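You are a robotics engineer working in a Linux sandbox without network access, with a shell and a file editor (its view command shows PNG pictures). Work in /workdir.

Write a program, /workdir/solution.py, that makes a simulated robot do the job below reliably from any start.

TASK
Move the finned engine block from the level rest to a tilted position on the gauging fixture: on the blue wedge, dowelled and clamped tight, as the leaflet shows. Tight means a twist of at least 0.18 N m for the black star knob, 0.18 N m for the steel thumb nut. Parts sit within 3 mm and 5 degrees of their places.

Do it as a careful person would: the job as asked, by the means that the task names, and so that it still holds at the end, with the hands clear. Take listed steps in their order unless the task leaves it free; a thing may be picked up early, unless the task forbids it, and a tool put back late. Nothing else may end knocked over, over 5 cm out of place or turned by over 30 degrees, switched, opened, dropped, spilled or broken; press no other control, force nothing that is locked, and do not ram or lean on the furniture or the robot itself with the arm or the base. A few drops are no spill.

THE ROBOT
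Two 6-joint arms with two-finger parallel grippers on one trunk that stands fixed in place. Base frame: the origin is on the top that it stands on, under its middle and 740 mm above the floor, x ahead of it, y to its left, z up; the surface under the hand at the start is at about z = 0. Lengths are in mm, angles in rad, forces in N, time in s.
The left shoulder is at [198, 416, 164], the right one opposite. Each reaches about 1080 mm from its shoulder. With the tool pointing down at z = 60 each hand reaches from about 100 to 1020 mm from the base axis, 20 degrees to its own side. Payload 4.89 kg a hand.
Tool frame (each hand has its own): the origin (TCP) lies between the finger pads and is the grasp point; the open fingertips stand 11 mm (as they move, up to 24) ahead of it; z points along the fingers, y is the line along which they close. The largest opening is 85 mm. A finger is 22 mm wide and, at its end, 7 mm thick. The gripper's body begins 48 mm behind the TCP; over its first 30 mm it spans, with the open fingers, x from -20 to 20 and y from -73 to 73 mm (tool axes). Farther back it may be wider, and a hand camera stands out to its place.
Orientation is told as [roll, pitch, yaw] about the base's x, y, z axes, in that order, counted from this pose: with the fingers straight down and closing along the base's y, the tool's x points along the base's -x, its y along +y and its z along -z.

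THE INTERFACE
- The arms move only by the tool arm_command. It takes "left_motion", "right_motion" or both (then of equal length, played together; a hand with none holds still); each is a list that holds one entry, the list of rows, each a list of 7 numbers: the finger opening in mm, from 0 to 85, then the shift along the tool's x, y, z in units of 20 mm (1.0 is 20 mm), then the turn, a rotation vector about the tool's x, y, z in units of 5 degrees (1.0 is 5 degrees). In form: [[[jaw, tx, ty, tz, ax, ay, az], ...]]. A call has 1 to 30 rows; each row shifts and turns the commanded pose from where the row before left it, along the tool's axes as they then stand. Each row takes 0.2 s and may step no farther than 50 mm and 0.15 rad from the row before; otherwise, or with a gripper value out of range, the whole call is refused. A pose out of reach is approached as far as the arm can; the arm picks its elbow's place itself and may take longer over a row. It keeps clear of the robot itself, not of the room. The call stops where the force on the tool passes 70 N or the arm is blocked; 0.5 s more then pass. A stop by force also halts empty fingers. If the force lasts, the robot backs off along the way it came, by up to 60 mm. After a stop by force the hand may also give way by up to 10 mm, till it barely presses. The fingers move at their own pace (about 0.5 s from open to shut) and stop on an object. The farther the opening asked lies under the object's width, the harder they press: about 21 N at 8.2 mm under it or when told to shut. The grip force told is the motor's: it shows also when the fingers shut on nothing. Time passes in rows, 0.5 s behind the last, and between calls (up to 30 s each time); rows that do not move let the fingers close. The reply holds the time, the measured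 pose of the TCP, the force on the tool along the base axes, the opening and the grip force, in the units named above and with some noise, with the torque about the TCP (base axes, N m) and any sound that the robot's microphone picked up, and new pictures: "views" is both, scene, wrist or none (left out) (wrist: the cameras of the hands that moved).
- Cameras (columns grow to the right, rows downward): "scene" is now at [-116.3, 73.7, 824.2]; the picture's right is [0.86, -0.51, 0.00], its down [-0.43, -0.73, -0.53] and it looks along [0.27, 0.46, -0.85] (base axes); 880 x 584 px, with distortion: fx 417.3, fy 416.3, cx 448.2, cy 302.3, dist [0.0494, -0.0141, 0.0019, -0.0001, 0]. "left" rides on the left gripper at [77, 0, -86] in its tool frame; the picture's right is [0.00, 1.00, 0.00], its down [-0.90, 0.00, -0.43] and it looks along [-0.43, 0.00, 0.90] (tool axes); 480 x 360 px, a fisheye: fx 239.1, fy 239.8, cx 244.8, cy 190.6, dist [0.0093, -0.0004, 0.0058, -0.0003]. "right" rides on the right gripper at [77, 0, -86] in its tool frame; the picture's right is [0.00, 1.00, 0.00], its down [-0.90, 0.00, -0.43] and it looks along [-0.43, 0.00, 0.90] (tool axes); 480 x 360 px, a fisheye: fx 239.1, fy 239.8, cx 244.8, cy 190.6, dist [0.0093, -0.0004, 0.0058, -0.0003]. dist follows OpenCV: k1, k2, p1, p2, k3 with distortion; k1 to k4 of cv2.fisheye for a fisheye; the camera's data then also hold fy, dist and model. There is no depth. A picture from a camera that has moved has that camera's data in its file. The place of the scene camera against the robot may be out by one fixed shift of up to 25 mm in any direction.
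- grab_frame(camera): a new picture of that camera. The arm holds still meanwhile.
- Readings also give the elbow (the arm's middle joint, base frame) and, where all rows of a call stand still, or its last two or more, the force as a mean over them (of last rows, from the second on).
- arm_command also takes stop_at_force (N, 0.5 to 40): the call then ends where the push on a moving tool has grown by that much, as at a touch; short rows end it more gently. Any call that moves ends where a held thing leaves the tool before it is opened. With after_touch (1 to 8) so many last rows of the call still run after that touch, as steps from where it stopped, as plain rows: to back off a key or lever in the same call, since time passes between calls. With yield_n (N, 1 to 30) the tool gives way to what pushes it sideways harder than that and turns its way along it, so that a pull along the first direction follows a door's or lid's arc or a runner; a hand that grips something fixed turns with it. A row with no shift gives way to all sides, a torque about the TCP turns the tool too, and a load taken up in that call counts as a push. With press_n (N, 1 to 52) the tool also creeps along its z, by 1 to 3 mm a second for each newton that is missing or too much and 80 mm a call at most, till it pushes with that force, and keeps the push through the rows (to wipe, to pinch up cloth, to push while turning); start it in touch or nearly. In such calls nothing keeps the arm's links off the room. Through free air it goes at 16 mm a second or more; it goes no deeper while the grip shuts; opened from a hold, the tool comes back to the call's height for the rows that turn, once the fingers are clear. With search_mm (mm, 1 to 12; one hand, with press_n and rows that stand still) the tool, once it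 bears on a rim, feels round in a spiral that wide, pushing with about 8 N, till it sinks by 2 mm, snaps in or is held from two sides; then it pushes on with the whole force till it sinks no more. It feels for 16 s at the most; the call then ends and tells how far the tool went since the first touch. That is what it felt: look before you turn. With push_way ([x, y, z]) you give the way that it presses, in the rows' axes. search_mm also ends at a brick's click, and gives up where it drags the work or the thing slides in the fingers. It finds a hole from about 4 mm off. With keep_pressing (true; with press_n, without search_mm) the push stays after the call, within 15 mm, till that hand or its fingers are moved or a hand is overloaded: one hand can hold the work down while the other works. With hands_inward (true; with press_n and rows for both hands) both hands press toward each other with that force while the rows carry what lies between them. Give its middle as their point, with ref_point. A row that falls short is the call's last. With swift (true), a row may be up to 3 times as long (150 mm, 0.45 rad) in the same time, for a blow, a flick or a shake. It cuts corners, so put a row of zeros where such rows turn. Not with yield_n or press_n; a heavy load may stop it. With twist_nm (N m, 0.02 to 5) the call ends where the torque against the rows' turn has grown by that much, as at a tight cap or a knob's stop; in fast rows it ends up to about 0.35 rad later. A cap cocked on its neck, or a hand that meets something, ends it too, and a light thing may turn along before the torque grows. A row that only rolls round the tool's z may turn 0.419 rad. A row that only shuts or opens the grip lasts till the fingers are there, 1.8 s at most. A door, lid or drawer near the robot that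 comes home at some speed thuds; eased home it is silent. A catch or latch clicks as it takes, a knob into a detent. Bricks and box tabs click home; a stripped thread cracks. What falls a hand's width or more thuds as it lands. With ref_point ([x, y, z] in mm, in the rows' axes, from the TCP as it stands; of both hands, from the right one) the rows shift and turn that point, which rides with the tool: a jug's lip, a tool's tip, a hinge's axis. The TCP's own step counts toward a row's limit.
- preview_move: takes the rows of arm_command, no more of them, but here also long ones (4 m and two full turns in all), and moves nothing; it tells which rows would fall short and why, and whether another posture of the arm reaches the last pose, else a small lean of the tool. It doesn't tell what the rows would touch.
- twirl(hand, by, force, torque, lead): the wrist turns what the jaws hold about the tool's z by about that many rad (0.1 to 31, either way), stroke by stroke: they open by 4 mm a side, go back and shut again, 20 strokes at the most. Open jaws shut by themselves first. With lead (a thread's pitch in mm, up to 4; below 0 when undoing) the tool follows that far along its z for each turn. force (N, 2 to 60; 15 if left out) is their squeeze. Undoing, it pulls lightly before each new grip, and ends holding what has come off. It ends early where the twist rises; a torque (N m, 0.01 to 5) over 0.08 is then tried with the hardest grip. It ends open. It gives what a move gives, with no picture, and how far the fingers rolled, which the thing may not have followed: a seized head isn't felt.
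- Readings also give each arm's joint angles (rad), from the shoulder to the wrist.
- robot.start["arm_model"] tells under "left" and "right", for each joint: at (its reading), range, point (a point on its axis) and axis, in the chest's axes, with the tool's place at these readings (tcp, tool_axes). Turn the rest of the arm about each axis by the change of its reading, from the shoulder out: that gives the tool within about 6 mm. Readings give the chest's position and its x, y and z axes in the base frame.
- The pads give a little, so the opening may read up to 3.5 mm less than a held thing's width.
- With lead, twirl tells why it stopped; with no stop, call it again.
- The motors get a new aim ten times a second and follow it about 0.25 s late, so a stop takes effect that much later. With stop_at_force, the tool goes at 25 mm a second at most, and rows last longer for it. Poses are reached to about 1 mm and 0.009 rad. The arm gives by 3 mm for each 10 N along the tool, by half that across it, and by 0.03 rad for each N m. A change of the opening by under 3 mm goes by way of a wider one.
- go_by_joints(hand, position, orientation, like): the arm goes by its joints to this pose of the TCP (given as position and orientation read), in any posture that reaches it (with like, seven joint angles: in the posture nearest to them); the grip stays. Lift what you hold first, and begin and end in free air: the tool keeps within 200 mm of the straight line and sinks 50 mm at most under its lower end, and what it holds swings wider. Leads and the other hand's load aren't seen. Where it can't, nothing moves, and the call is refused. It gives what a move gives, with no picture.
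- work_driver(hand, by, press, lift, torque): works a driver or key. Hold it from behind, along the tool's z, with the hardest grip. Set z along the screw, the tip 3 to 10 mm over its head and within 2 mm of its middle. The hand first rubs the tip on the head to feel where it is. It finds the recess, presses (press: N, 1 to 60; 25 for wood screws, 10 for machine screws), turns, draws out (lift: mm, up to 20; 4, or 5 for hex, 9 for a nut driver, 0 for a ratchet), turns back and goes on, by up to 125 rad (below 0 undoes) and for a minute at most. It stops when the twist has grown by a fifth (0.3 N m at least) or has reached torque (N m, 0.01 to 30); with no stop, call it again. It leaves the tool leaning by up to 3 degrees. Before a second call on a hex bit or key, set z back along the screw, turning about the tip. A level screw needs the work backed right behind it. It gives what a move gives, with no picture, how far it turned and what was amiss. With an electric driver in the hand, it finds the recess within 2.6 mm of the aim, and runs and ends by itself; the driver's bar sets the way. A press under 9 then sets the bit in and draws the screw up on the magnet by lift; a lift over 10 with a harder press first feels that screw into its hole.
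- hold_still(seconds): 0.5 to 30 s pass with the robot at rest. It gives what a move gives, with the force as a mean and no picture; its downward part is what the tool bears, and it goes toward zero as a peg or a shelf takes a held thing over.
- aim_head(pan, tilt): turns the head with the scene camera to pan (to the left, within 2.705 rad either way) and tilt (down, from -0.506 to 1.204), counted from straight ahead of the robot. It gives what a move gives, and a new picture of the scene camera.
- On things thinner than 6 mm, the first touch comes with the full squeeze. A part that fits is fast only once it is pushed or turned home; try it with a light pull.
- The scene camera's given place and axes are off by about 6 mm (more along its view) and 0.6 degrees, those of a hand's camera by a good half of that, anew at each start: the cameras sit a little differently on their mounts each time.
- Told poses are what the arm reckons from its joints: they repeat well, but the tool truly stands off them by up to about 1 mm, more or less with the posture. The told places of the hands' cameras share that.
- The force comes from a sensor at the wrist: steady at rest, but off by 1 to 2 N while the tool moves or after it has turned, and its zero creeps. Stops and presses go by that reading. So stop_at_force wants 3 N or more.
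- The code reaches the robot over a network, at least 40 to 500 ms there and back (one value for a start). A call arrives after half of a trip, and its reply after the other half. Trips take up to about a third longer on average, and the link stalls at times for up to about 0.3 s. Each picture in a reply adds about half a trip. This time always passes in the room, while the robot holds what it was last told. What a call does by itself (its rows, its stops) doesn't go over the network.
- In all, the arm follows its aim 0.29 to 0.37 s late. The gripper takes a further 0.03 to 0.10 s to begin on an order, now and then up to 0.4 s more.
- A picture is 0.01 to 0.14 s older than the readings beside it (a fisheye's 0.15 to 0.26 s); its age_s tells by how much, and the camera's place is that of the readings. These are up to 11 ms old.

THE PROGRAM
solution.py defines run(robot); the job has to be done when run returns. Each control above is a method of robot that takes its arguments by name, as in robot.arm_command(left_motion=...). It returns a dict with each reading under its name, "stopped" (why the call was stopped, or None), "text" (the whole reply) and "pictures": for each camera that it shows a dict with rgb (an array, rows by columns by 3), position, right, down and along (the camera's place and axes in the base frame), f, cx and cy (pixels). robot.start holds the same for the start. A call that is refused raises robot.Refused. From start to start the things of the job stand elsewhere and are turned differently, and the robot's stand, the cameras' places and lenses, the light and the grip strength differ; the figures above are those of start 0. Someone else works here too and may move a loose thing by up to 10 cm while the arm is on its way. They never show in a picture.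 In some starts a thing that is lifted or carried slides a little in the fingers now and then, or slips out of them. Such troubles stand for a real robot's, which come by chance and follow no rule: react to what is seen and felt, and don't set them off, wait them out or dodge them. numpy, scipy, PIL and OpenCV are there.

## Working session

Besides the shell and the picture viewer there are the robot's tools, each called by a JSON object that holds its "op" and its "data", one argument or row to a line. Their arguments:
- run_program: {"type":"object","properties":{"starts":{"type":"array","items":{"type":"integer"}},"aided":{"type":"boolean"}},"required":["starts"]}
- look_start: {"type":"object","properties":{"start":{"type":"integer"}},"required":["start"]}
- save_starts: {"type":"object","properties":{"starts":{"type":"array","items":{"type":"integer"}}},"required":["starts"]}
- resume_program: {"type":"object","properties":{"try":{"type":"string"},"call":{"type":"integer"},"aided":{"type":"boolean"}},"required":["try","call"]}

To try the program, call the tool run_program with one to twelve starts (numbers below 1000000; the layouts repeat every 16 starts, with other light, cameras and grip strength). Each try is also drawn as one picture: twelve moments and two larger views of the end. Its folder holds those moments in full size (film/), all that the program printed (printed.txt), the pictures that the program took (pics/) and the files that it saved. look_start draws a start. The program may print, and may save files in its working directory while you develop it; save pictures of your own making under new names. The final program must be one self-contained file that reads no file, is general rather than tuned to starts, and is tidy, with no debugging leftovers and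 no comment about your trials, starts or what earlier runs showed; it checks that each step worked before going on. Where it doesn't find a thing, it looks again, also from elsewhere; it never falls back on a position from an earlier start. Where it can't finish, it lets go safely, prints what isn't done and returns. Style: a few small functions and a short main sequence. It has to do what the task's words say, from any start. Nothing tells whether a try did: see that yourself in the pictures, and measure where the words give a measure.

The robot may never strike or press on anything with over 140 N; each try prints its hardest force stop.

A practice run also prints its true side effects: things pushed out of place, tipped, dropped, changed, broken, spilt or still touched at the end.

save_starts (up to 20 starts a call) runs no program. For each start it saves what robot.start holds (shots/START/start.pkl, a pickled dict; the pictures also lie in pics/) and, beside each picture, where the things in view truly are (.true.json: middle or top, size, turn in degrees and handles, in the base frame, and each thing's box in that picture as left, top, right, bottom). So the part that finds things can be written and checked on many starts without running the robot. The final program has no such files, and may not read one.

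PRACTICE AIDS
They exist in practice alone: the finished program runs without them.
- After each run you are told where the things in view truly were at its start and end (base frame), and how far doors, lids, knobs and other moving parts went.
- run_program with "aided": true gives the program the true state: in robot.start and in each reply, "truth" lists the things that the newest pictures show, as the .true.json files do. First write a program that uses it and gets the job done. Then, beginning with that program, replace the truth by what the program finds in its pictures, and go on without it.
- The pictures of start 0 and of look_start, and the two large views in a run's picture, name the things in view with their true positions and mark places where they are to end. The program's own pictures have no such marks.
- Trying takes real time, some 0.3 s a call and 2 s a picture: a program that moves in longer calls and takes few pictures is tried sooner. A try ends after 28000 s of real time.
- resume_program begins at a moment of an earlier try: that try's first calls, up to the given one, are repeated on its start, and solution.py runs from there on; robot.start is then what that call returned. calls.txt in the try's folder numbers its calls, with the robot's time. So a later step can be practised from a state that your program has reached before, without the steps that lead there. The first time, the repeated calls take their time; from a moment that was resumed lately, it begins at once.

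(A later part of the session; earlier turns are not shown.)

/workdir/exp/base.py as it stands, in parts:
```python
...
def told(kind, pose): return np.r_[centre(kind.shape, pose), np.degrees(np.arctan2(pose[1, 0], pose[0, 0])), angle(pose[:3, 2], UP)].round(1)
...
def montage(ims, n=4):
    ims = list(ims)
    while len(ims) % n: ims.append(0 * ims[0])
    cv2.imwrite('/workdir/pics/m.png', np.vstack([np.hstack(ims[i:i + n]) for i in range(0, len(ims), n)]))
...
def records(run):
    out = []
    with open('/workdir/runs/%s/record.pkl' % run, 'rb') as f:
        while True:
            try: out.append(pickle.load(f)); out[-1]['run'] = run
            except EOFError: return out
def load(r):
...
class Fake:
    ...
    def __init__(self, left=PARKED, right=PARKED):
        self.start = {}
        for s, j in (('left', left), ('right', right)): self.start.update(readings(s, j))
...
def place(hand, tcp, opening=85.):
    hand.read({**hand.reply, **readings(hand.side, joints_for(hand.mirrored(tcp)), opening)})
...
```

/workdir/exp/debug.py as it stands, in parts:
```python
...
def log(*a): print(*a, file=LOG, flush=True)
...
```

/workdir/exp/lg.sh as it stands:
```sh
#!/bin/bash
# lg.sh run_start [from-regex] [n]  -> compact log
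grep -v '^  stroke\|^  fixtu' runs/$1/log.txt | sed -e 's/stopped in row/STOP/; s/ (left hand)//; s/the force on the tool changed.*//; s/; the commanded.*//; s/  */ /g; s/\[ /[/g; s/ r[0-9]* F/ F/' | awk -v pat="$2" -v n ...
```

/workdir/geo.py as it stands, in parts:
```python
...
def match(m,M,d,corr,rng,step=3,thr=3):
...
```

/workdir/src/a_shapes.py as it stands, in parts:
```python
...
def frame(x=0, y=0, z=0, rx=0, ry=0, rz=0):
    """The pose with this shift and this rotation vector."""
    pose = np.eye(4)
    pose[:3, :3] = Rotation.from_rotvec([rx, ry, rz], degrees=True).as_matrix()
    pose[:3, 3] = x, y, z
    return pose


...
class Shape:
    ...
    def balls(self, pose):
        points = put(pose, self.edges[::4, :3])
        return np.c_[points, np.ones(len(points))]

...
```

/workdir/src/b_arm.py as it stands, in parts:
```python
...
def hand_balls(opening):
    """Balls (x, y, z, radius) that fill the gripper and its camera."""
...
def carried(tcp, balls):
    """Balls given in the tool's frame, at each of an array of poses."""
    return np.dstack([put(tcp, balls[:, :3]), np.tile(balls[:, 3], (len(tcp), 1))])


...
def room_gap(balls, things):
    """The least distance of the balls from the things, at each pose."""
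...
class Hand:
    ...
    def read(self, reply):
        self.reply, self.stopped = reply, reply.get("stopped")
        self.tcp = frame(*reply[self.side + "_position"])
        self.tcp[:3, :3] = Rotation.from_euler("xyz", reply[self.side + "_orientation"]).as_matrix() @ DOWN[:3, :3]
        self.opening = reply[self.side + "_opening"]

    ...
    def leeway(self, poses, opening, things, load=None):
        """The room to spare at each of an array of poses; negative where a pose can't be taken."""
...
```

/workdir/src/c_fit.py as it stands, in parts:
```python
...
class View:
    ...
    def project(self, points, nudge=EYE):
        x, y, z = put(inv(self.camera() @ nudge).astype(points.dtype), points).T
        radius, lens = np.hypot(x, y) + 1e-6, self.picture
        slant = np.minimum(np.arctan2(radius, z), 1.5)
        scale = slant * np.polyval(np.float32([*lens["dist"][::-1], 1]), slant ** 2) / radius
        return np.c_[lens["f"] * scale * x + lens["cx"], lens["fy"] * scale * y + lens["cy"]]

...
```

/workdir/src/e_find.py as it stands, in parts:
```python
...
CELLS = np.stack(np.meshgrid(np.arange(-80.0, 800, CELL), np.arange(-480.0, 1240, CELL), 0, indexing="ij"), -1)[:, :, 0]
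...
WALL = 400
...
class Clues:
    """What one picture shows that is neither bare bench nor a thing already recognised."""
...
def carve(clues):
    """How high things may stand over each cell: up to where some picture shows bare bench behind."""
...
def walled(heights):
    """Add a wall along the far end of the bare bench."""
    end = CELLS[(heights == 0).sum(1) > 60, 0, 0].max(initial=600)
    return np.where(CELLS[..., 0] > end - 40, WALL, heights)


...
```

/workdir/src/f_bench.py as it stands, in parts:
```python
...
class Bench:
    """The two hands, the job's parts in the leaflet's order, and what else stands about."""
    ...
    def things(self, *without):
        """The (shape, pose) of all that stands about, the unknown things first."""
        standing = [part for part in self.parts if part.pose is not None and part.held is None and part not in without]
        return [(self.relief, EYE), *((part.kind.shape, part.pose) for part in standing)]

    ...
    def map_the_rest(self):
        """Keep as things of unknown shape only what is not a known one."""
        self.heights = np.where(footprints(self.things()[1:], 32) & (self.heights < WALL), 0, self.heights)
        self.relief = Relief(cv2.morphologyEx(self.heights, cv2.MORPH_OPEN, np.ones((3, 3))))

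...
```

View /workdir/pics/m.png

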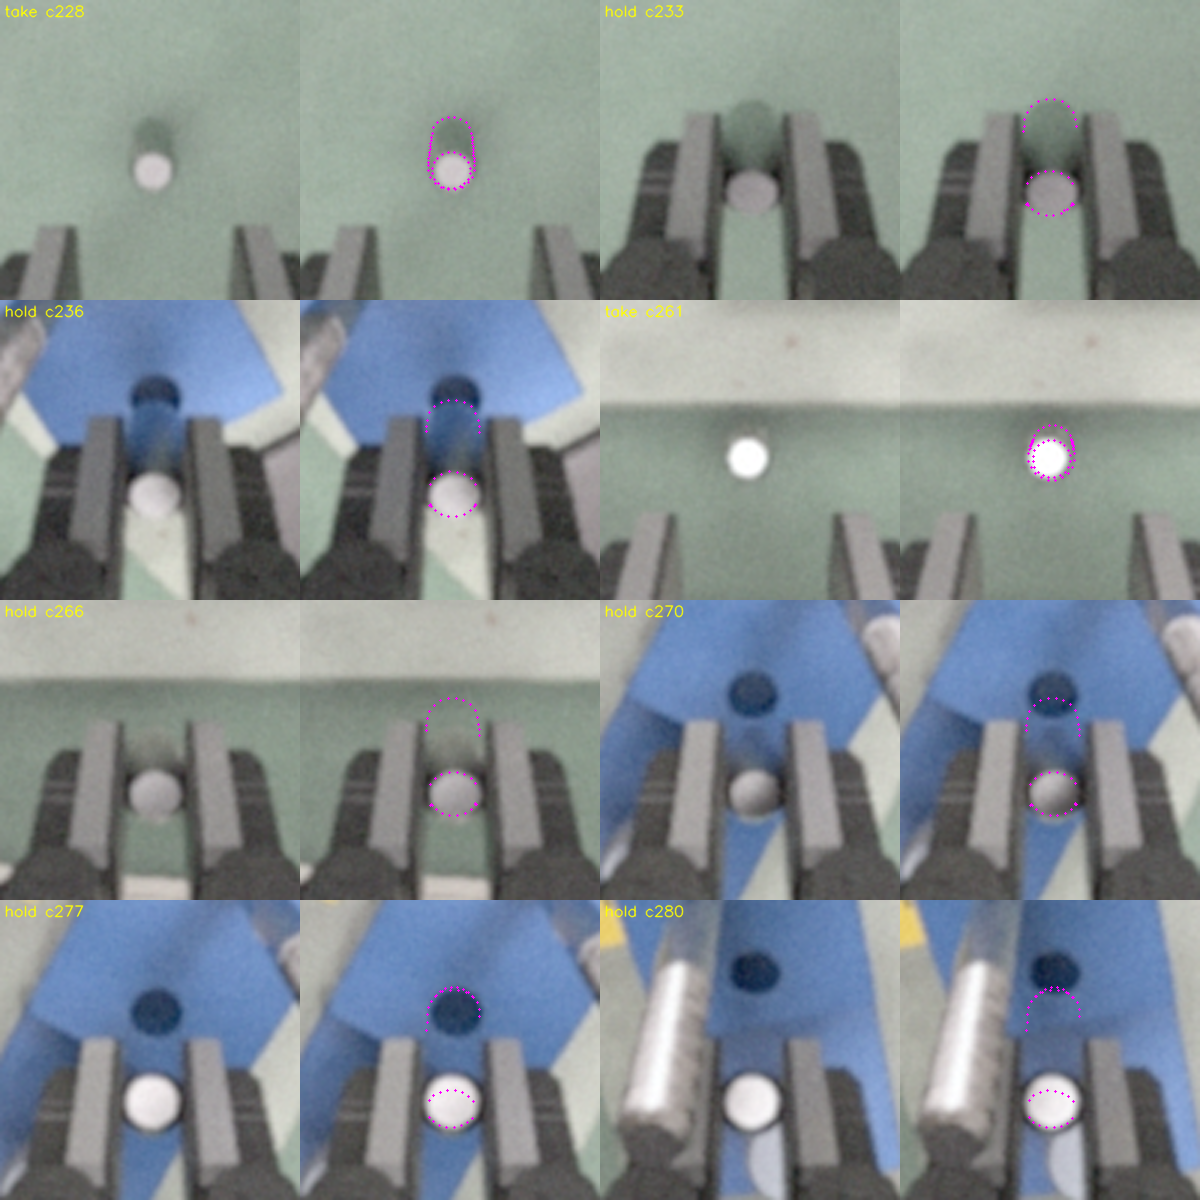

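```bash
cd /workdir; cat > exp/holds.py <<'E'
import re,glob,sys,numpy as np
for f in sorted(sum((glob.glob('runs/%s_start*/log.txt'%r) for r in sys.argv[1:]),[])):
    name=''; n=0
    for l in open(f):
        if l.startswith('take'): name=l.split('0.')[0][5:]
        m=re.match(r'  hold \[(.*?)\] \[(.*?)\] (c\d+).*jaw (\S+)',l)
        if m:
            s,d=(np.array(m[k].split(),float) for k in (1,2))
            if np.abs(d[:3]).max()>.9 or np.abs(d[3:5]).max()>2 or s.max()<.4: print(f.split('/')[1],name,m[3],'%.2f %.2f'%(s[0],s[1:].max()),d.round(1),m[4])
E
python3 exp/holds.py 038 040
```

```text
038_start0 clamp disc  c60 0.19 0.67 [ 0.2 -0.   5.2 -0.2 -2.   0.3] 48.4
038_start0 engine block  c277 0.35 0.59 [0.1 0.  5.5 0.  0.4 0.3] 56.0
038_start0 star knob  c337 0.46 0.54 [-0.4  0.1  1.3 -0.1 -2.4 -4.4] 38.9
038_start1 thumb nut  c157 0.53 0.54 [-0.   0.1 -0.6 -0.1  5.1  0.2] 29.7
038_start1 dowel  c252 0.49 0.55 [-0.   0.  -1.  -0.   1.3 -0.1] 12.1
038_start1 dowel  c328 0.36 0.23 [-0.1  0.   0.  -0.  -0.   0. ] 12.1
038_start1 dowel  c331 0.35 0.48 [  0.   -0.1   3.2   0.7 -10.2   3.5] 12.1
038_start1 dowel  c358 0.58 0.59 [-0.  -0.  -0.4  0.  12.8 -0. ] 12.1
038_start1 dowel  c363 0.55 0.61 [ -0.    0.    0.   -0.  -14.   -0.2] 12.1
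038_start10 blue wedge  c86 0.67 0.74 [ 1.2  0.   0.2  0.  -1.9  0.8] 8.0
038_start10 dowel  c253 0.47 0.47 [ -0.2   0.    2.6   0.2 -13.9   2.9] 11.5
038_start10 dowel  c366 0.15 0.48 [ 0.   0.   4.1 -0.2 10.6  0.3] 12.0
038_start10 clamp disc  c517 0.65 0.68 [ 0.   0.2  1.3 -0.5 -1.4  0.4] 49.6
038_start10 star knob  c595 0.23 0.14 [ 0. -0.  0.  0.  0. -0.] 37.2
038_start10 star knob  c598 0.22 0.13 [-0.2 -0.  -0.   0.  -0.   0.2] 37.2
038_start3 thumb nut  c112 0.61 0.66 [-0.1  0.  -1.  -0.   5.4  0. ] 29.6
038_start4 dowel  c265 0.53 0.58 [-0.2  0.   1.2 -0.1 11.2 -0. ] 12.0
038_start4 dowel  c269 0.32 0.56 [ -0.1  -0.   -0.7   0.1 -11.8  -0.3] 12.0
038_start4 dowel  c399 0.31 0.42 [-0.   0.1 -1.  -0.5 -1.8 -3. ] 12.0
038_start6 thumb nut  c168 0.61 0.65 [ -0.4   0.    3.7  -0.  -14.2   0.2] 29.5
038_start6 thumb nut  c170 0.53 0.56 [-0.2 -0.   8.3  0.1 -1.1 -0.2] 29.5
038_start6 thumb nut  c185 0.55 0.56 [ 0.5 -0.  -0.6  0.  -3.2 -0. ] 29.5
040_start10 blue wedge  c85 0.68 0.74 [ 1.2  0.   1.   0.2 -2.2  0.3] 8.0
040_start10 dowel  c301 0.05 0.82 [-0.2 -0.   2.2 -0.   0.3 -0.5] 11.5
040_start10 clamp disc  c432 0.68 0.74 [ 0.1  0.1  1.  -0.3 -0.9  0.1] 49.6
040_start11 clamp disc  c121 0.78 0.78 [ 0.   0.   2.  -0.2 -2.2  0.8] 48.7
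040_start11 thumb nut  c177 0.54 0.58 [ 0.  -0.1 -0.6  0.2  3.5 -0.3] 29.1
040_start12 blue wedge  c60 0.67 0.71 [ 1.7  0.   1.3  0.2 -2.6  0.4] 8.0
040_start12 blue wedge  c67 0.73 0.74 [ 1.1  0.   0.1  0.1 -0.1  0.7] 8.0
040_start12 dowel  c224 0.38 0.54 [ 0.1  0.1  1.1 -0.2  1.1  0.1] 12.0
040_start12 engine block  c295 0.47 0.67 [-1.2  0.2  0.4  0.  -2.   0.4] 56.0
040_start13 star knob  c507 0.61 0.61 [-0.8  0.1 -0.2 -0.6  5.9  2.6] 39.2
040_start13 star knob  c532 0.58 0.62 [-0.1  0.2 -0.6 -0.3  3.2  2.3] 39.2
040_start14 dowel  c211 0.45 0.50 [ 0.   0.   0.9  0.  -0.   0. ] 11.6
040_start15 dowel  c224 0.45 0.53 [-0.4  0.   3.8 -0.1  9.6  0.3] 11.5
040_start15 dowel  c226 0.47 0.50 [ 0.   0.   0.1 -0.  -8.  -0.2] 11.5
040_start3 blue wedge  c85 0.71 0.76 [ 0.8 -0.   1.1  0.3 -1.7  0. ] 8.0
040_start3 blue wedge  c95 0.73 0.73 [-0.3 -0.  -1.3  0.   0.4  0.1] 8.0
040_start3 dowel  c250 0.45 0.62 [ 0.2  0.   1.4 -0.1 -1.8 -0. ] 12.0
040_start3 dowel  c254 0.39 0.50 [-0.1  0.  -0.7 -0.   2.2  0.1] 12.0
040_start3 engine block  c284 0.37 0.59 [-0.6  0.1  5.3 -0.  -0.   0.2] 56.0
040_start5 star knob  c391 0.60 0.61 [-0.1  0.1 -0.9 -0.2  3.9  2.3] 39.2
040_start8 blue wedge  c108 0.73 0.74 [ 0.9 -0.  -1.8 -0.2 -1.6  0.4] 8.0
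040_start8 thumb nut  c139 0.52 0.57 [-0.7  0.1  0.9 -0.2  6.   0.7] 28.9
040_start8 dowel  c266 0.31 0.46 [ 0.2  0.   0.8  0.4 12.5 -0.7] 12.2
040_start8 dowel  c277 0.35 0.55 [-0.2  0.1  3.5 -0.6 12.1  2.5] 11.8
040_start8 dowel  c280 0.33 0.26 [-0. -0. -0.  0. -0. -0.] 11.8
040_start9 thumb nut  c267 0.57 0.60 [ 0.   0.  -0.2 -0.1  5.8  0.5] 29.2
```

```bash
cd /workdir; for s in 5 7 9 11 12 13 14 15 6 3 10; do echo "== $s"; grep -E 'proof|tighten|search|TROUBLE' runs/040_start$s/log.txt | sed -e 's/ F\[.*//; s/  */ /g; s/ t[0-9]* r[0-9]*//' | awk '/proof/{n=split($0,a,/[][]/); m=split(a[2],b," "); mx=0; for(i=1;i<=m;i++) if(b[i]>mx) mx=b[i]; printf "%s>%s ", $2, mx; next} {printf "\n %s ", substr($0,1,110)}'; echo; done
```

```text
== 5

 tighten thumb nut right 6 105 150 30 -0.02>0.33 
 tighten star knob left 0 160 170 0 0.02>0.44 
== 7

 tighten thumb nut right 6 105 150 30 -0.01>0.41 
 tighten star knob left 0 160 170 0 -0.01>0.52 
== 9

 TROUBLE the dowel is not where it was expected c60 
 TROUBLE the engine block did not come along: stopped in row 7 (left hand): the held thing left the tool; the c 
 TROUBLE the clamp disc did not come along: stopped in row 7 (left hand): the held thing left the tool; the com 
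 tighten thumb nut right 6 105 155 120 0.01>0.31 
  search -4.4 [ 0.43 0.28 -4.4 -0.29 0.04 0.36] c409 
 TROUBLE the left hand was stopped on its way: stopped in row 8 (left hand): the held thing left the tool; the  
 TROUBLE there is no room to take the engine block c469 
 TROUBLE there is no room to take the engine block c505 
 TROUBLE there is no room to take the engine block c539 
 TROUBLE there is no room to take the engine block c572 
 TROUBLE there is no room to take the engine block c608 
 TROUBLE there is no room to take the engine block c643 
 TROUBLE there is no room to take the engine block c676 
== 11

 TROUBLE the fingers missed the clamp disc c80 
 tighten thumb nut right 6 105 150 30 0.00>0.41 
 tighten star knob left 0 160 170 0 0.01>0.42 
== 12

  search 13.3 [ 1.23 1.29 18.07 -0.11 2.75 0.91] c65 
  search -0.5 [ 1.1 3.96 -1.04 0.47 -0.3 -1.83] c72 
 tighten thumb nut right 6 105 150 120 0.03>0.42 
 TROUBLE the engine block has been moved c250 
 tighten star knob left 0 160 170 0 0.03>0.42 
== 13

 tighten thumb nut right 6 105 150 120 -0.01>0.37 
 TROUBLE the engine block has been moved c265 
 tighten star knob left 0 160 170 0 0.01>0.38 
== 14

 tighten thumb nut right 6 105 150 30 -0.00>0.39 
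 tighten star knob left 0 160 170 0 -0.00>0.37 
== 15

 tighten thumb nut left 6 150 105 75 -0.01>0.37 
 TROUBLE the engine block has been moved c249 
  search 0.0 [-0.44 -0.48 -0.02 -0.25 -0.31 0.83] c331 
 tighten star knob left 0 235 170 0 0.00>0.38 
== 6

 TROUBLE the fingers missed the clamp disc c82 
 tighten thumb nut right 6 100 85 35 0.00>0.44 
  search -3.1 [ 1.9 0.47 -3.12 0.33 -0.34 1.09] c353 
  search 0.2 [-1.74 1.43 0.18 -0.76 -0.09 0.01] c434 
 tighten star knob right 0 115 170 0 0.01>0.37 
== 3

  search 9.2 [-0.29 -6.37 18.5 -0.2 5.19 2.7 ] c93 
  search -0.4 [ 0.41 -0.16 -0. 0.16 0.22 -0.08] c100 
 tighten thumb nut right 6 105 150 120 0.01>0.36 
 tighten star knob left 0 160 170 0 0.00>0.45 
== 10

  search 12.3 [ 1.29 -1.48 18.66 -0.98 3.54 -0.38] c93 
 TROUBLE the fingers missed the thumb nut c122 
 tighten thumb nut right 6 105 150 30 0.02>0.37 
 TROUBLE the left hand was stopped on its way: stopped in row 11 (left hand): the held thing left the tool; the 
 tighten star knob left 0 160 170 0 -0.02>0.46 
```

```bash
cd /workdir; for s in 12 3 10; do echo "== $s"; exp/lg.sh 040_start$s '^grip blue' 26 | grep -v travel | sed 's/ t[0-9]* F/ F/; s/left joints.*//' | awk '/FITTED/{exit} 1'; done
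```

```text
== 12
grip blue wedge seat w8 take 10.6 leave 11.9 lean 28 8
take blue wedge 0.92 [0.02 0.43 0.02 0. 0.01 0.08] c52 F[1.5 0. 0. ] jaw 24.3 
 shut [-0.69 0.25 0.25 -0.29 0.35 0.02] c55 F[0.1 0.1 0.5] jaw 8.0 
 hold [0.76 0.66 0.67 0.66 0.12 0.22 0.16 0.18] [-0.13 -0.07 -0.08 0.15 0.04 -0. ] c57 F[0.4 0. -6.8] jaw 8.0 
 hold [0.67 0.71 0.66 0.63 0.06 0.16 0.04 0.17] [1.67 0. 1.33 0.22 -2.55 0.4 ] c60 F[0.2 0. -5.5] jaw 8.0 
 local 0.79 [-0.07 -0.21 -0.07 -0. 0.01 -0.05]
 over [1.17 -0.59 25.36 -0.43 -0.17 -0.12] c62 F[0.3 0.2 -6.1] jaw 8.0 
 touch 19.4 [0.04 0.13 19.2 -0.03 -0.11 -0.12] c63 F[0. 0.2 -5.4] jaw 8.0 STOP 4: 
 press 19.1 [0.17 0.16 19.24 -0.23 0.08 -0.09] c64 F[-0.9 0.3 -0.2] jaw 8.0 
 search 13.3 [1.23 1.29 18.07 -0.11 2.75 0.91] c65 F[0.6 0.6 -4.6] jaw 8.0 STOP 3: it sank and bears again, or is held from two sides; the comm 
 hold [0.73 0.74 0.67 0.71 0.09 0.23 0.1 0.22] [1.08 0.01 0.1 0.13 -0.12 0.73] c67 F[-0.4 -0.1 -6.3] jaw 8.0 
 local 0.78 [-0. -0.24 -0.11 -0. 0. -0.03]
 over [-0.33 -0.59 24.8 -0.2 -0.03 0.03] c69 F[-0.1 -0.5 -5.7] jaw 8.0 
 touch 18.5 [0.02 0.73 18.39 0.32 -0.05 0.13] c70 F[0.3 0.1 -5.7] jaw 8.0 STOP 4: 
 press 17.7 [0.41 0.62 18.21 0.15 0.3 0.16] c71 F[-0.4 -2.9 0.7] jaw 8.0 
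 search -0.5 [1.1 3.96 -1.04 0.47 -0.3 -1.83] c72 F[-0.2 0.5 -6.2] jaw 8.0 STOP 3: it sank and bears again, or is held from two sides; the comm 
inspect blue wedge 0.93 [285.7 479. 85.5 -89.9 0.1] seat [-0.08 0.16 -0.13 0.01 -0. -0.04] c81 F[-2. -0.2 1.3] jaw 85.1 
== 3
grip blue wedge seat w8 take 10.6 leave 11.9 lean 28 8
take blue wedge 0.90 [-0.12 1.14 0.02 0. 0. -0.28] c80 F[-0.9 3.3 -2.4] jaw 23.6 
 shut [-0.78 -0.48 0.38 -0.35 0.04 0.3 ] c83 F[0.1 -0.3 0.5] jaw 8.0 
 hold [0.71 0.75 0.76 0.74 0.17 0.3 0.15 0.12] [0.81 -0. 1.13 0.32 -1.69 0.04] c85 F[0.6 0. -6.2] jaw 8.0 
 hold [0.77 0.64 0.6 0.58 0.06 0.08 -0.01 0.09] [0.2 -0.08 -0.04 0.13 -0.09 -0.13] c88 F[0.1 -0.4 -6. ] jaw 8.0 
 local 0.71 [0.32 0.52 -0.2 -0. 0. 0.04]
 over [0.81 -0.84 23.73 -0.23 -0.22 0.3 ] c90 F[-0.5 -0.1 -5.4] jaw 8.0 
 touch 19.2 [0.3 -1.54 18.83 -0.23 -0.22 0.3 ] c91 F[0.3 0.4 -6.3] jaw 8.0 STOP 4: 
 press 17.4 [0.01 -0.56 17.84 -0.3 0.26 0.23] c92 F[0.2 -0.6 -0.9] jaw 8.0 
 search 9.2 [-0.29 -6.37 18.5 -0.2 5.19 2.7 ] c93 F[-0.2 -0.3 -4.5] jaw 8.0 STOP 3: it sank and bears again, or is held from two sides; the comm 
 hold [0.73 0.73 0.7 0.65 0.12 0.16 0. 0.13] [-0.31 -0.03 -1.33 0.05 0.35 0.08] c95 F[-0.1 0.3 -6.6] jaw 8.0 
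 local 0.67 [-0. 0.76 -0.17 0. 0. -0.07]
 over [-0.12 -0.26 25.23 0.09 -0.06 0.41] c97 F[0. -0.1 -5.8] jaw 8.0 
 touch 18.9 [-0.12 1.39 18.29 0.13 -0.38 -0.04] c98 F[0.3 0.1 -6.7] jaw 8.0 STOP 4: 
 press 13.6 [0.5 0.47 12.98 0.02 -0.4 0.02] c99 F[0.1 0.4 -6.3] jaw 8.0 
 search -0.4 [0.41 -0.16 -0. 0.16 0.22 -0.08] c100 F[0.2 0.6 -6.7] jaw 8.0 STOP 3: it sank and bears again, or is held from two sides; the comm 
inspect blue wedge 0.90 [285.5 478.3 85.8 -89.9 0.1] seat [0.11 0.51 -0.34 -0.02 -0. -0.01] c109 F[1. -2.9 2. ] jaw 85.2 
== 10
grip blue wedge seat w8 take 10.6 leave 11.9 lean 28 8
take blue wedge 0.93 [0.23 0.05 -0. -0. 0.01 -0.23] c80 F[0.2 2.7 0.5] jaw 24.4 
 shut [0.09 0.04 0.51 0. 0.1 0.25] c83 F[0.2 -0.9 -0.1] jaw 8.0 
 hold [0.68 0.74 0.7 0.69 0.1 0.21 0.1 0.15] [1.19 0.02 1.04 0.18 -2.15 0.3 ] c85 F[0.4 0.2 -6.3] jaw 8.0 
 hold [0.84 0.8 0.73 0.71 0.04 0.14 0.02 0.13] [0.19 -0.02 -0.05 0.08 -0.16 -0.28] c88 F[0.3 -0.2 -5.6] jaw 8.0 
 local 0.79 [-0.22 0.15 -0.12 -0. 0.01 -0.08]
 over [-0.23 0.15 25.14 -0.11 0.11 -0.16] c90 F[-0.3 -0.4 -5.8] jaw 8.0 
 touch 18.5 [0.23 0.61 18.93 -0.07 0.22 -0.2 ] c91 F[0.2 0. -5.5] jaw 8.0 STOP 4: 
 press 17.6 [0.09 0.24 18.66 -0.18 0.58 -0.17] c92 F[0. -1.7 0.4] jaw 8.0 
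 search 12.3 [1.29 -1.48 18.66 -0.98 3.54 -0.38] c93 F[-0.5 1.2 -4.5] jaw 8.0 STOP 3: it sank and bears again, or is held from two sides; the comm 
 hold [0.79 0.74 0.72 0.7 0.07 0.14 0.04 0.08] [-0.07 -0.02 -0.03 0.04 -0.08 -1.94] c95 F[0.1 0.1 -6.8] jaw 8.0 
 local 0.80 [0.15 0.61 -0.04 -0. 0. -0. ]
 over [-0.36 -0.18 25.5 -0.29 0.06 -0.32] c97 F[-0.2 0.2 -6.1] jaw 8.0 
 touch -0.2 [0.29 0.17 -0.24 0.24 0.02 0.24] c98 F[-0.7 1.8 -3.8] jaw 8.0 STOP 8: 
 press -0.1 [0.13 0.15 0.02 -0. 0.1 0.2 ] c99 F[-2.5 2.7 0.5] jaw 8.0 
inspect blue wedge 0.92 [286. 478.7 85.7 -89.9 0. ] seat [-0.23 0.47 -0.09 0. -0.01 0.04] c108 F[0.5 -1.9 -0.8] jaw 85.3 
```

```bash
cd /workdir; cat > exp/ins.py <<'E'
import re,glob,sys,numpy as np
np.set_printoptions(suppress=True,linewidth=200)
want=sys.argv[1]
for f in sorted(sum((glob.glob('runs/%s_start*/log.txt'%r) for r in sys.argv[2:]),[])):
    out=None
    for l in list(open(f))+['grip end']:
        if l.startswith('grip'):
            if out: print(f.split('/')[1][:3]+'_'+f.split('start')[1].split('/')[0],' '.join(out))
            out=[l.split()[-2]] if want in l and ' seat ' in l else None
        if out is None: continue
        m=re.match(r'  hold \[(.*?)\] \[(.*?)\] (c\d+)',l)
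        if m:
            s,d=(np.array(m[k].split(),float) for k in (1,2)); out.append('H(%.2f %.2f|%.1f %.1f %.1f %.1f)'%(s[0],s[1:].max(),d[0],d[2],d[4],d[5]))
        m=re.match(r'  local (\S+) \[(.*?)\]',l)
        if m: out.append('L(%.1f %.1f)'%tuple(np.array(m[2].split(),float)[:2]))
        m=re.match(r'  (touch|press|search) (\S+) \[(.*?)\]',l)
        if m: out.append(m[1][0].upper()+m[2]+('(%.1f %.1f)'%tuple(np.array(m[3].split(),float)[:2]) if m[1]!='touch' else ''))
E
python3 exp/ins.py wedge 038 040
```

```text
038_0 28 H(0.72 0.66|-0.1 0.0 -0.1 0.1) H(0.72 0.69|0.1 0.1 0.0 -0.0) L(-0.6 -0.1) T1.3 P0.4(0.7 0.3)
038_1 28 H(0.75 0.69|-0.2 -0.1 -0.1 -0.3) H(0.76 0.72|-0.0 -0.1 0.0 0.2) L(-0.3 0.9) T0.5 P0.3(0.1 0.3)
038_10 28 H(0.70 0.66|-0.1 -0.1 0.1 -0.7) H(0.67 0.74|1.2 0.2 -1.9 0.8) L(-0.2 0.4) T19.2 P18.7(0.2 0.3) S0.0(1.3 1.4)
038_3 28 H(0.73 0.72|-0.1 -0.0 0.1 0.1) H(0.70 0.64|-0.1 0.0 -0.0 0.0) L(0.2 0.5) T0.3 P-0.1(-0.1 0.3)
038_4 28 H(0.71 0.68|-0.1 -0.0 -0.1 -0.2) H(0.64 0.60|0.0 -0.1 0.1 -0.1) L(0.1 -0.1) T0.2 P-0.1(0.3 -0.1)
038_6 28 H(0.77 0.71|-0.3 -0.0 -0.1 -0.3) H(0.71 0.72|-0.3 -0.1 0.3 0.1) L(-0.6 0.3) T0.4 P0.2(0.1 0.7)
040_10 28 H(0.68 0.74|1.2 1.0 -2.1 0.3) H(0.84 0.80|0.2 -0.1 -0.2 -0.3) L(-0.2 0.1) T18.5 P17.6(0.1 0.2) S12.3(1.3 -1.5) H(0.79 0.74|-0.1 -0.0 -0.1 -1.9) L(0.1 0.6) T-0.2 P-0.1(0.1 0.1)
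040_11 28 H(0.75 0.74|-0.1 -0.0 -0.1 -0.2) H(0.76 0.70|0.1 0.0 0.1 -0.1) L(0.4 0.3) T1.1 P0.8(-0.1 0.6)
040_12 28 H(0.76 0.67|-0.1 -0.1 0.0 -0.0) H(0.67 0.71|1.7 1.3 -2.5 0.4) L(-0.1 -0.2) T19.4 P19.1(0.2 0.2) S13.3(1.2 1.3) H(0.73 0.74|1.1 0.1 -0.1 0.7) L(-0.0 -0.2) T18.5 P17.7(0.4 0.6) S-0.5(1.1 4.0)
040_13 28 H(0.72 0.70|-0.3 -0.1 -0.0 -0.1) H(0.80 0.74|-0.1 -0.1 0.2 0.0) L(0.4 -0.1) T-0.2 P-0.6(0.0 0.2)
040_14 28 H(0.67 0.61|-0.1 -0.1 -0.0 -0.1) H(0.68 0.60|-0.0 0.0 0.0 -0.0) L(-0.1 0.6) T0.5 P0.3(0.3 -0.4)
040_15 28 H(0.69 0.65|-0.1 -0.1 0.1 -0.0) H(0.74 0.68|0.0 -0.0 0.1 0.1) L(-0.8 -0.1) T0.5 P0.3(-0.2 -0.4)
040_3 28 H(0.71 0.76|0.8 1.1 -1.7 0.0) H(0.77 0.64|0.2 -0.0 -0.1 -0.1) L(0.3 0.5) T19.2 P17.4(0.0 -0.6) S9.2(-0.3 -6.4) H(0.73 0.73|-0.3 -1.3 0.3 0.1) L(-0.0 0.8) T18.9 P13.6(0.5 0.5) S-0.4(0.4 -0.2)
040_5 28 H(0.73 0.67|-0.3 -0.1 -0.2 -0.3) H(0.77 0.74|0.1 -0.0 0.3 0.1) L(-0.5 0.3) T0.2 P-0.0(0.3 0.1)
040_6 28 H(0.81 0.72|0.1 0.0 0.2 0.2) H(0.74 0.70|-0.2 -0.1 -0.0 0.3) L(-0.1 -0.1) T0.3 P0.1(-0.6 0.1)
040_7 28 H(0.80 0.79|-0.1 -0.1 -0.1 -0.5) H(0.83 0.82|0.0 -0.0 -0.1 -0.1) L(-0.0 0.8) T0.2 P0.2(-0.1 -0.5)
040_8 28 H(0.73 0.74|0.9 -1.9 -1.6 0.4) H(0.70 0.64|0.2 0.1 0.1 -0.4) L(-0.8 0.8) T3.0 P2.1(0.6 -0.1) S1.7(0.5 -2.6)
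040_9 28 H(0.68 0.67|-0.2 -0.1 -0.1 -0.4) H(0.78 0.75|-0.0 -0.0 0.2 0.0) L(-0.6 0.5) T1.0 P0.7(0.3 0.7)
```

```bash
cd /workdir; exp/lg.sh 040_start9 '' 2000 | grep -v 'travel\|sought' | sed 's/ t[0-9]* F/ F/; s/left joints.*//' | awk '/FITTED thumb/{on=1} on&&k++<42' | cut -c1-150; echo ...; exp/lg.sh 040_start9 '' 2000 | grep -v 'travel' | sed 's/ t[0-9]* F/ F/' | head -26 | cut -c1-150
```

```text
FITTED thumb nut c353 F[-1.8 3.6 -1.4] jaw 85.0 
inspect dowel 0.74 [172.9 700.4 18.5 -0.3 0.1] seat [-138.48 -111.76 -115.79 -15.52 -15.83 88.68] c360 F[-1.9 3.6 -1.7] jaw 85.0 
grip dowel seat w12 take 11.7 leave 10.8 lean 10 7
take dowel 0.82 [-0.01 0.28 -0. -0. -0. 0. ] c363 F[-2.9 4.8 -3.2] jaw 28.1 
 shut [0.04 -0.52 0.55 -0.04 -0.08 0.04] c366 F[0.2 0.2 0.7] jaw 11.5 
 hold [0.95 0.81 0.65 0.41 0.16 0.36 0.04 -0.15] [-0.02 0.03 -0.01 -0.01 0. -0. ] c368 F[0.1 0.3 -0.6] jaw 11.5 
 hold [0.73 0.77 0.28 0.46 0.31 0.48 0.26 0.24] [0.01 0.01 -0.17 -0.06 0.93 -0.35] c371 F[1.4 -1.3 0.9] jaw 11.5 
 local 0.87 [-1.2 0.35 -0.25 0.01 -0.01 -0.02]
 over [0.48 0.42 16.04 -0.11 0.04 -0.05] c373 F[-0.1 0.3 -0.7] jaw 11.5 
 touch 0.9 [-0.02 -0.2 0.94 0.17 -0.13 -0.06] c374 F[0.5 -1.1 0.8] jaw 11.5 STOP 6: 
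 press 0.8 [-0.16 -0.52 0.84 0.11 0.04 -0.08] c375 F[0.1 -5.4 3.9] jaw 11.5 
inspect dowel 0.77 [285.3 524.1 79.2 59.7 19.9] seat [0.42 0.2 0.43 -0.16 0.54 151.15] c386 F[0.1 -0.5 0.1] jaw 85.3 
FITTED dowel c386 F[0.1 -0.5 0.1] jaw 85.3 
inspect dowel 0.90 [389.1 626.8 18. 1.1 0. ] seat [-146.97 104.38 -90.86 -15.78 -15.58 90.04] c392 F[-0.1 -0.4 0.3] jaw 85.3 
grip dowel seat w12 take 11.7 leave 10.5 lean 10 7
take dowel 0.70 [-0.32 0.46 -0. -0. -0. -0. ] c395 F[-0.7 -0.8 0.3] jaw 28.1 
 shut [0.1 -0.36 0.2 -0.06 -0.2 0.32] c398 F[0.3 -0.1 0.2] jaw 11.9 
 hold [0.83 0.65 0.55 0.38 0.14 0.34 0.16 0.34] [-0.01 0. 0. -0. -0. -0. ] c400 F[0.1 0.4 -0.8] jaw 11.9 
 hold [0.88 0.7 0.34 0.35 0.5 0.44 0.23 0.31] [0.06 0. 0.01 -0. 0. 0.04] c404 F[4.6 -6.1 1.7] jaw 11.5 
 local 0.78 [-0.31 0.78 -0.07 -0.01 0. 0.03]
 over [0.17 0.43 15.79 -0.14 -0.12 0.1 ] c406 F[0. 0.2 -0.1] jaw 11.5 
 touch 10.2 [0.26 -0.02 10.17 -0.35 -0.11 0.24] c407 F[0.1 0.2 -0.6] jaw 11.5 STOP 4: 
 press 4.7 [0.27 -0.43 4.7 -0.16 0.03 0.29] c408 F[0.8 1.4 0.6] jaw 11.5 
 search -4.4 [0.43 0.28 -4.4 -0.29 0.04 0.36] c409 F[0.7 -2.4 5.8] jaw 11.5 
inspect dowel 0.71 [285.7 450.9 52.4 -58.7 19.9] seat [0.43 0.69 0.25 0.11 -0.03 29.68] c417 F[-3.8 5.8 -2.9] jaw 85.3 
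FITTED dowel c417 F[-3.8 5.8 -2.9] jaw 85.3 
inspect engine block 0.83 [560.4 280. 39.1 -89.9 0. ] seat [218.05 275.17 15.7 0.02 -19.94 0.06] c423 F[-3.9 6. -2.2] jaw 85.3 
grip engine block seat w56 take 11.7 leave 11.5 lean 10 12
take engine block 0.74 [-0.01 0.21 -0. -0.01 -0.01 0.13] c427 F[-2.7 3.7 -0.8] jaw 72.4 
 shut [0.66 -0.47 -0.6 -0.26 -0.06 0.08] c430 F[0.4 -0.6 -0.4] jaw 56.2 
 hold [0.71 0.64 0.61 0.25 0.29 0.32 0.29 0.34] [0.17 0.24 0.04 0.12 -0.1 0.02] c432 F[-0.1 0. -4.9] jaw 56.2 
 astray [-75.45 -41.19 -8.48 5.83 -0.22 0.69] [-0.08 -0.1 1.96 1.71 1.7 -0.06] 
TROUBLE the left hand was stopped on its way: STOP 8: the held thing left the tool
 found engine block 0.70 (0.32) 3 [686.8 233.6 27.7 97.6 90. ]
inspect engine block 0.74 [686.9 234.2 27.9 97.7 90. ] seat [256.65 363. 59.34 -28.9 120.67 118.08] c469 F[-0.5 2.6 0.3] jaw 85.3 
TROUBLE there is no room to take the engine block c469 F[-0.5 2.6 0.3] jaw 85.3 
inspect engine block 0.73 [686.6 234.1 28. 97.9 90. ] seat [256.79 362.71 59.48 -29.14 120.79 118.1 ] c505 F[-0.1 0. 0. ] jaw 85.3 
TROUBLE there is no room to take the engine block c505 F[-0.1 0. 0. ] jaw 85.3 
inspect engine block 0.72 [687. 234. 27.9 97.7 90. ] seat [256.84 363.1 59.35 -28.95 120.69 118.08] c539 F[0.1 -0.2 0.1] jaw 85.3 
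TROUBLE there is no room to take the engine block c539 F[0.1 -0.2 0.1] jaw 85.3 
inspect engine block 0.72 [686.7 234.2 27.9 97.8 90. ] seat [256.78 362.84 59.32 -29.1 120.77 118.09] c572 F[-0.2 0. 0.6] jaw 85.3 
TROUBLE there is no room to take the engine block c572 F[-0.2 0. 0.6] jaw 85.3 
...
fixture 0.74 [284.85 559.99 -0.1 -0.09 -0.01 -89.93] mount [-0.83 -2.4 -9.96 -0.17 -0.1 -0.47] 13
 sought blue wedge ['0.84 (260,285)']
 found blue wedge 0.84 (0.00) 1 [260.1 203.3 69.1 -90.1 0. ]
 sought red wedge ['0.89 (365,285)']
 found red wedge 0.89 (0.00) 1 [364.9 203.3 66.7 -90.2 0. ]
 sought clamp disc ['0.89 (203,890)']
 found clamp disc 0.89 (0.00) 3 [203.8 890.6 7.3 0.4 0. ]
 sought engine block ['0.83 (320,515)']
 found engine block 0.83 (0.00) 4 [320.8 515.1 54.8 135.5 0. ]
 sought dowel holder ['0.81 (329,840)']
 found dowel holder 0.81 (0.00) 1 [329.8 840.2 7.9 90.1 0. ]
 sought thumb nut ['0.74 (480,965)']
 found thumb nut 0.74 (0.00) 4 [480.4 965.3 9. -0. 0. ]
 sought star knob ['0.91 (431,757)']
 found star knob 0.91 (0.00) 4 [431.5 757.6 12.9 61.1 0. ]
 sought dowel ['0.82 (172,699)', '0.87 (388,626)', '0.46 (368,487)', '0.87 (347,532)']
 found dowel 0.87 (0.00) 1 [358.5 518. 5.7 129.8 90. ]
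 sought dowel ['0.87 (388,626)', '0.82 (172,699)', '0.33 (366,487)', '0.40 (345,404)']
 found dowel 0.87 (0.00) 2 [388.7 626.2 18. 0. 0. ]
 unsure 0.00 [365. 525. 5.7 -60. 90. ]
 sought dowel ['0.44 (262,610)', '0.40 (317,661)']
inspect dowel 0.44 [280.3 611. 21.6 170.3 92.2] seat [-61.13 -22.44 -64.4 -80.73 55.44 54.84] c48 F[0.1 0.4 -0.5] jaw 85.3 
 unsure 0.27 [282.1 609.5 16.7 -177.8 90.8]
 sought dowel ['-0.11 (316,681)', '0.53 (240,652)', '0.58 (239,671)', '0.27 (271,528)']
inspect dowel 0.58 [237.5 672. 27.3 0. 6. ] seat [-114.3 -45.44 -97.49 -12.62 -21.61 89.61] c54 F[-0.9 2.8 -1.6] jaw 85.3 
 unsure 0.50 [237.9 671.7 25. 0.3 14.8]
```

View /workdir/runs/040_start9/film.png

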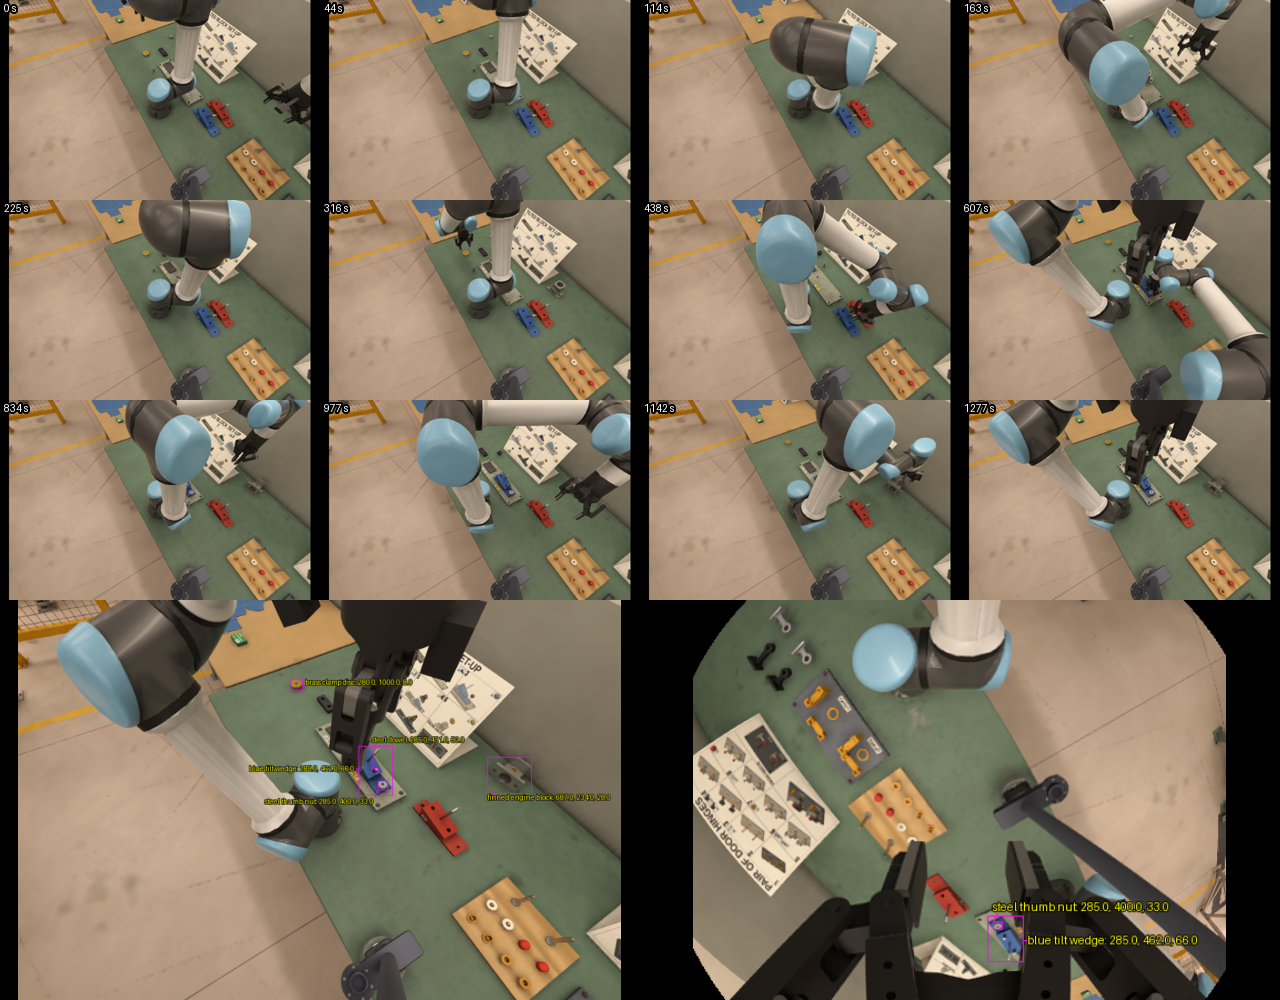

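```bash
cd /workdir; export OMP_NUM_THREADS=1; cat >> exp/base.py <<'E'
def bench_at(run, call):
    "the bench as it was known at the last inspect up to that call"
    R = [r for r in records(run) if r['call'] <= call]; st = [r for r in R if r['tag'] == 'stock'][-1]; last = [r for r in R if 'state' in r][-1]
    B = Bench(Fake()); V = load(st)[0]
    for v in V: place(B.left, v.tcp); v.__init__(v.picture, v.tcp, v.opening, np.vstack([B.left.balls(), B.right.balls()]))
    B.tint, B.drop, B.doubted = last['tint'], last['drop'], list(last['doubted']); B.heights = walled(carve([Clues(v, B.tint) for v in V]))
    for p, s in zip(B.parts, last['state']): p.pose, p.guesses, p.fitted = s
    if last['tag'] == 'inspect':
        part = next(p for p in B.parts if p.kind.name == last['kind'] and p.pose is not None and np.allclose(p.pose, last['last'])); part.pose = last['pose']; place(B.left, last['views'][-1][1])
    else: part = None
    B.map_the_rest(); return B, part, V
E
cat > /tmp/g1.py <<'E'
exec(open('/workdir/exp/base.py').read())
for run,c in (('040_start8',293),('040_start9',469)):
    B,p,V=bench_at(run,c); k=p.kind; print(run,k.name,told(k,p.pose),'wall',CELLS[(B.heights>=WALL).all(1),0,0].min())
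    th=B.things(p); names=['relief']+[q.kind.name for q in B.parts if q.pose is not None and q is not p]
    out=[]
    for w,l in k.grips.items():
        for gi,(cost,g) in enumerate(l):
            T=p.pose@np.array(k.turns)@g
            for wide in (16,):
                room=np.min([B.left.leeway(T,w,th),B.left.leeway(T,w+wide,th),B.left.leeway(T@frame(z=-50),w+wide,th)],0)
                out+=[(r,w,gi,t) for r,t in zip(room,T)]
    out.sort(key=lambda o:-o[0])
    for r,w,gi,t in out[:5]:
        g=[(n,round(min(room_gap(carried(t[None],hand_balls(o)),[x])[0] for o in (w,w+16)),1)) for n,x in zip(names,th)]
        print('%.1f'%r,w,gi,t[:3,3].round(),t[:3,2].round(2),[x for x in g if x[1]<5])
E
python3 /tmp/g1.py; for s in 5 9 12 15 6; do python3 - <<E
exec(open('/workdir/exp/base.py').read())
B,p,V=bench_at('040_start$s',42); print($s,'wall',CELLS[(B.heights>=WALL).all(1),0,0].min())
E
done
```

```text
040_start8 dowel [ 285.6  449.6   52.4 -105.7   20. ] wall 684.0
10.8 12 7 [293. 436.  78.] [-0.56  0.56 -0.61] []
10.8 12 7 [292. 434.  78.] [-0.46  0.69 -0.56] []
10.8 12 8 [292. 434.  78.] [-0.46  0.69 -0.56] []
10.8 12 7 [290. 433.  77.] [-0.32  0.78 -0.53] []
10.8 12 8 [290. 433.  77.] [-0.32  0.78 -0.53] []
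040_start9 engine block [686.9 234.2  27.9  97.7  90. ] wall 688.0
-58.0 55.6 32 [701. 236.  37.] [ 0.  0. -1.] [('relief', np.float64(-58.0))]
-58.0 55.6 33 [701. 236.  37.] [ 0.  0. -1.] [('relief', np.float64(-58.0))]
-62.0 55.6 9 [710. 244.  28.] [-0.54 -0.84 -0.  ] [('relief', np.float64(-58.0))]
-62.0 55.6 10 [710. 244.  28.] [-0.54 -0.84 -0.  ] [('relief', np.float64(-58.0)), ('leaflet', np.float64(-9.9))]
-62.0 55.6 11 [708. 245.  28.] [-0.38 -0.92 -0.  ] [('relief', np.float64(-58.0))]
5 wall 688.0
9 wall 688.0
12 wall 688.0Traceback (most recent call last):
  File "<stdin>", line 2, in <module>
  File "<string>", line 71, in bench_at
IndexError: list index out of range
Traceback (most recent call last):
  File "<stdin>", line 2, in <module>
  File "<string>", line 71, in bench_at
IndexError: list index out of range
```

```bash
cd /workdir; export OMP_NUM_THREADS=1; cat > /tmp/g2.py <<'E'
exec(open('/workdir/exp/base.py').read())
ims=[]
for r in [r for r in records('040_start9') if r['tag']=='inspect' and r['call'] in (469,505)]:
    V,k,th=load(r)
    for v in V:
        im=cv2.resize(v.picture['rgb'][:,:,::-1],None,fx=1.4,fy=1.4)
        for x,col in ((690,(0,0,255)),(730,(0,255,255)),(750,(255,0,255)),(770,(255,255,0))):
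            for q in v.project(np.array([[x,y,0.] for y in range(0,450,15)])): cv2.circle(im,(q*1.4).round().astype(int),1,col,-1)
        ims.append(im); print(v.tcp[:3,3].round(),v.tcp[:3,2].round(2))
montage(ims,2)
E
python3 /tmp/g2.py
```

```text
[634. 234. 146.] [ 0.41  0.01 -0.91]
[634. 234. 146.] [ 0.41 -0.   -0.91]
[632. 233. 147.] [ 0.4   0.   -0.91]
[633. 234. 146.] [ 0.4  -0.   -0.92]
```

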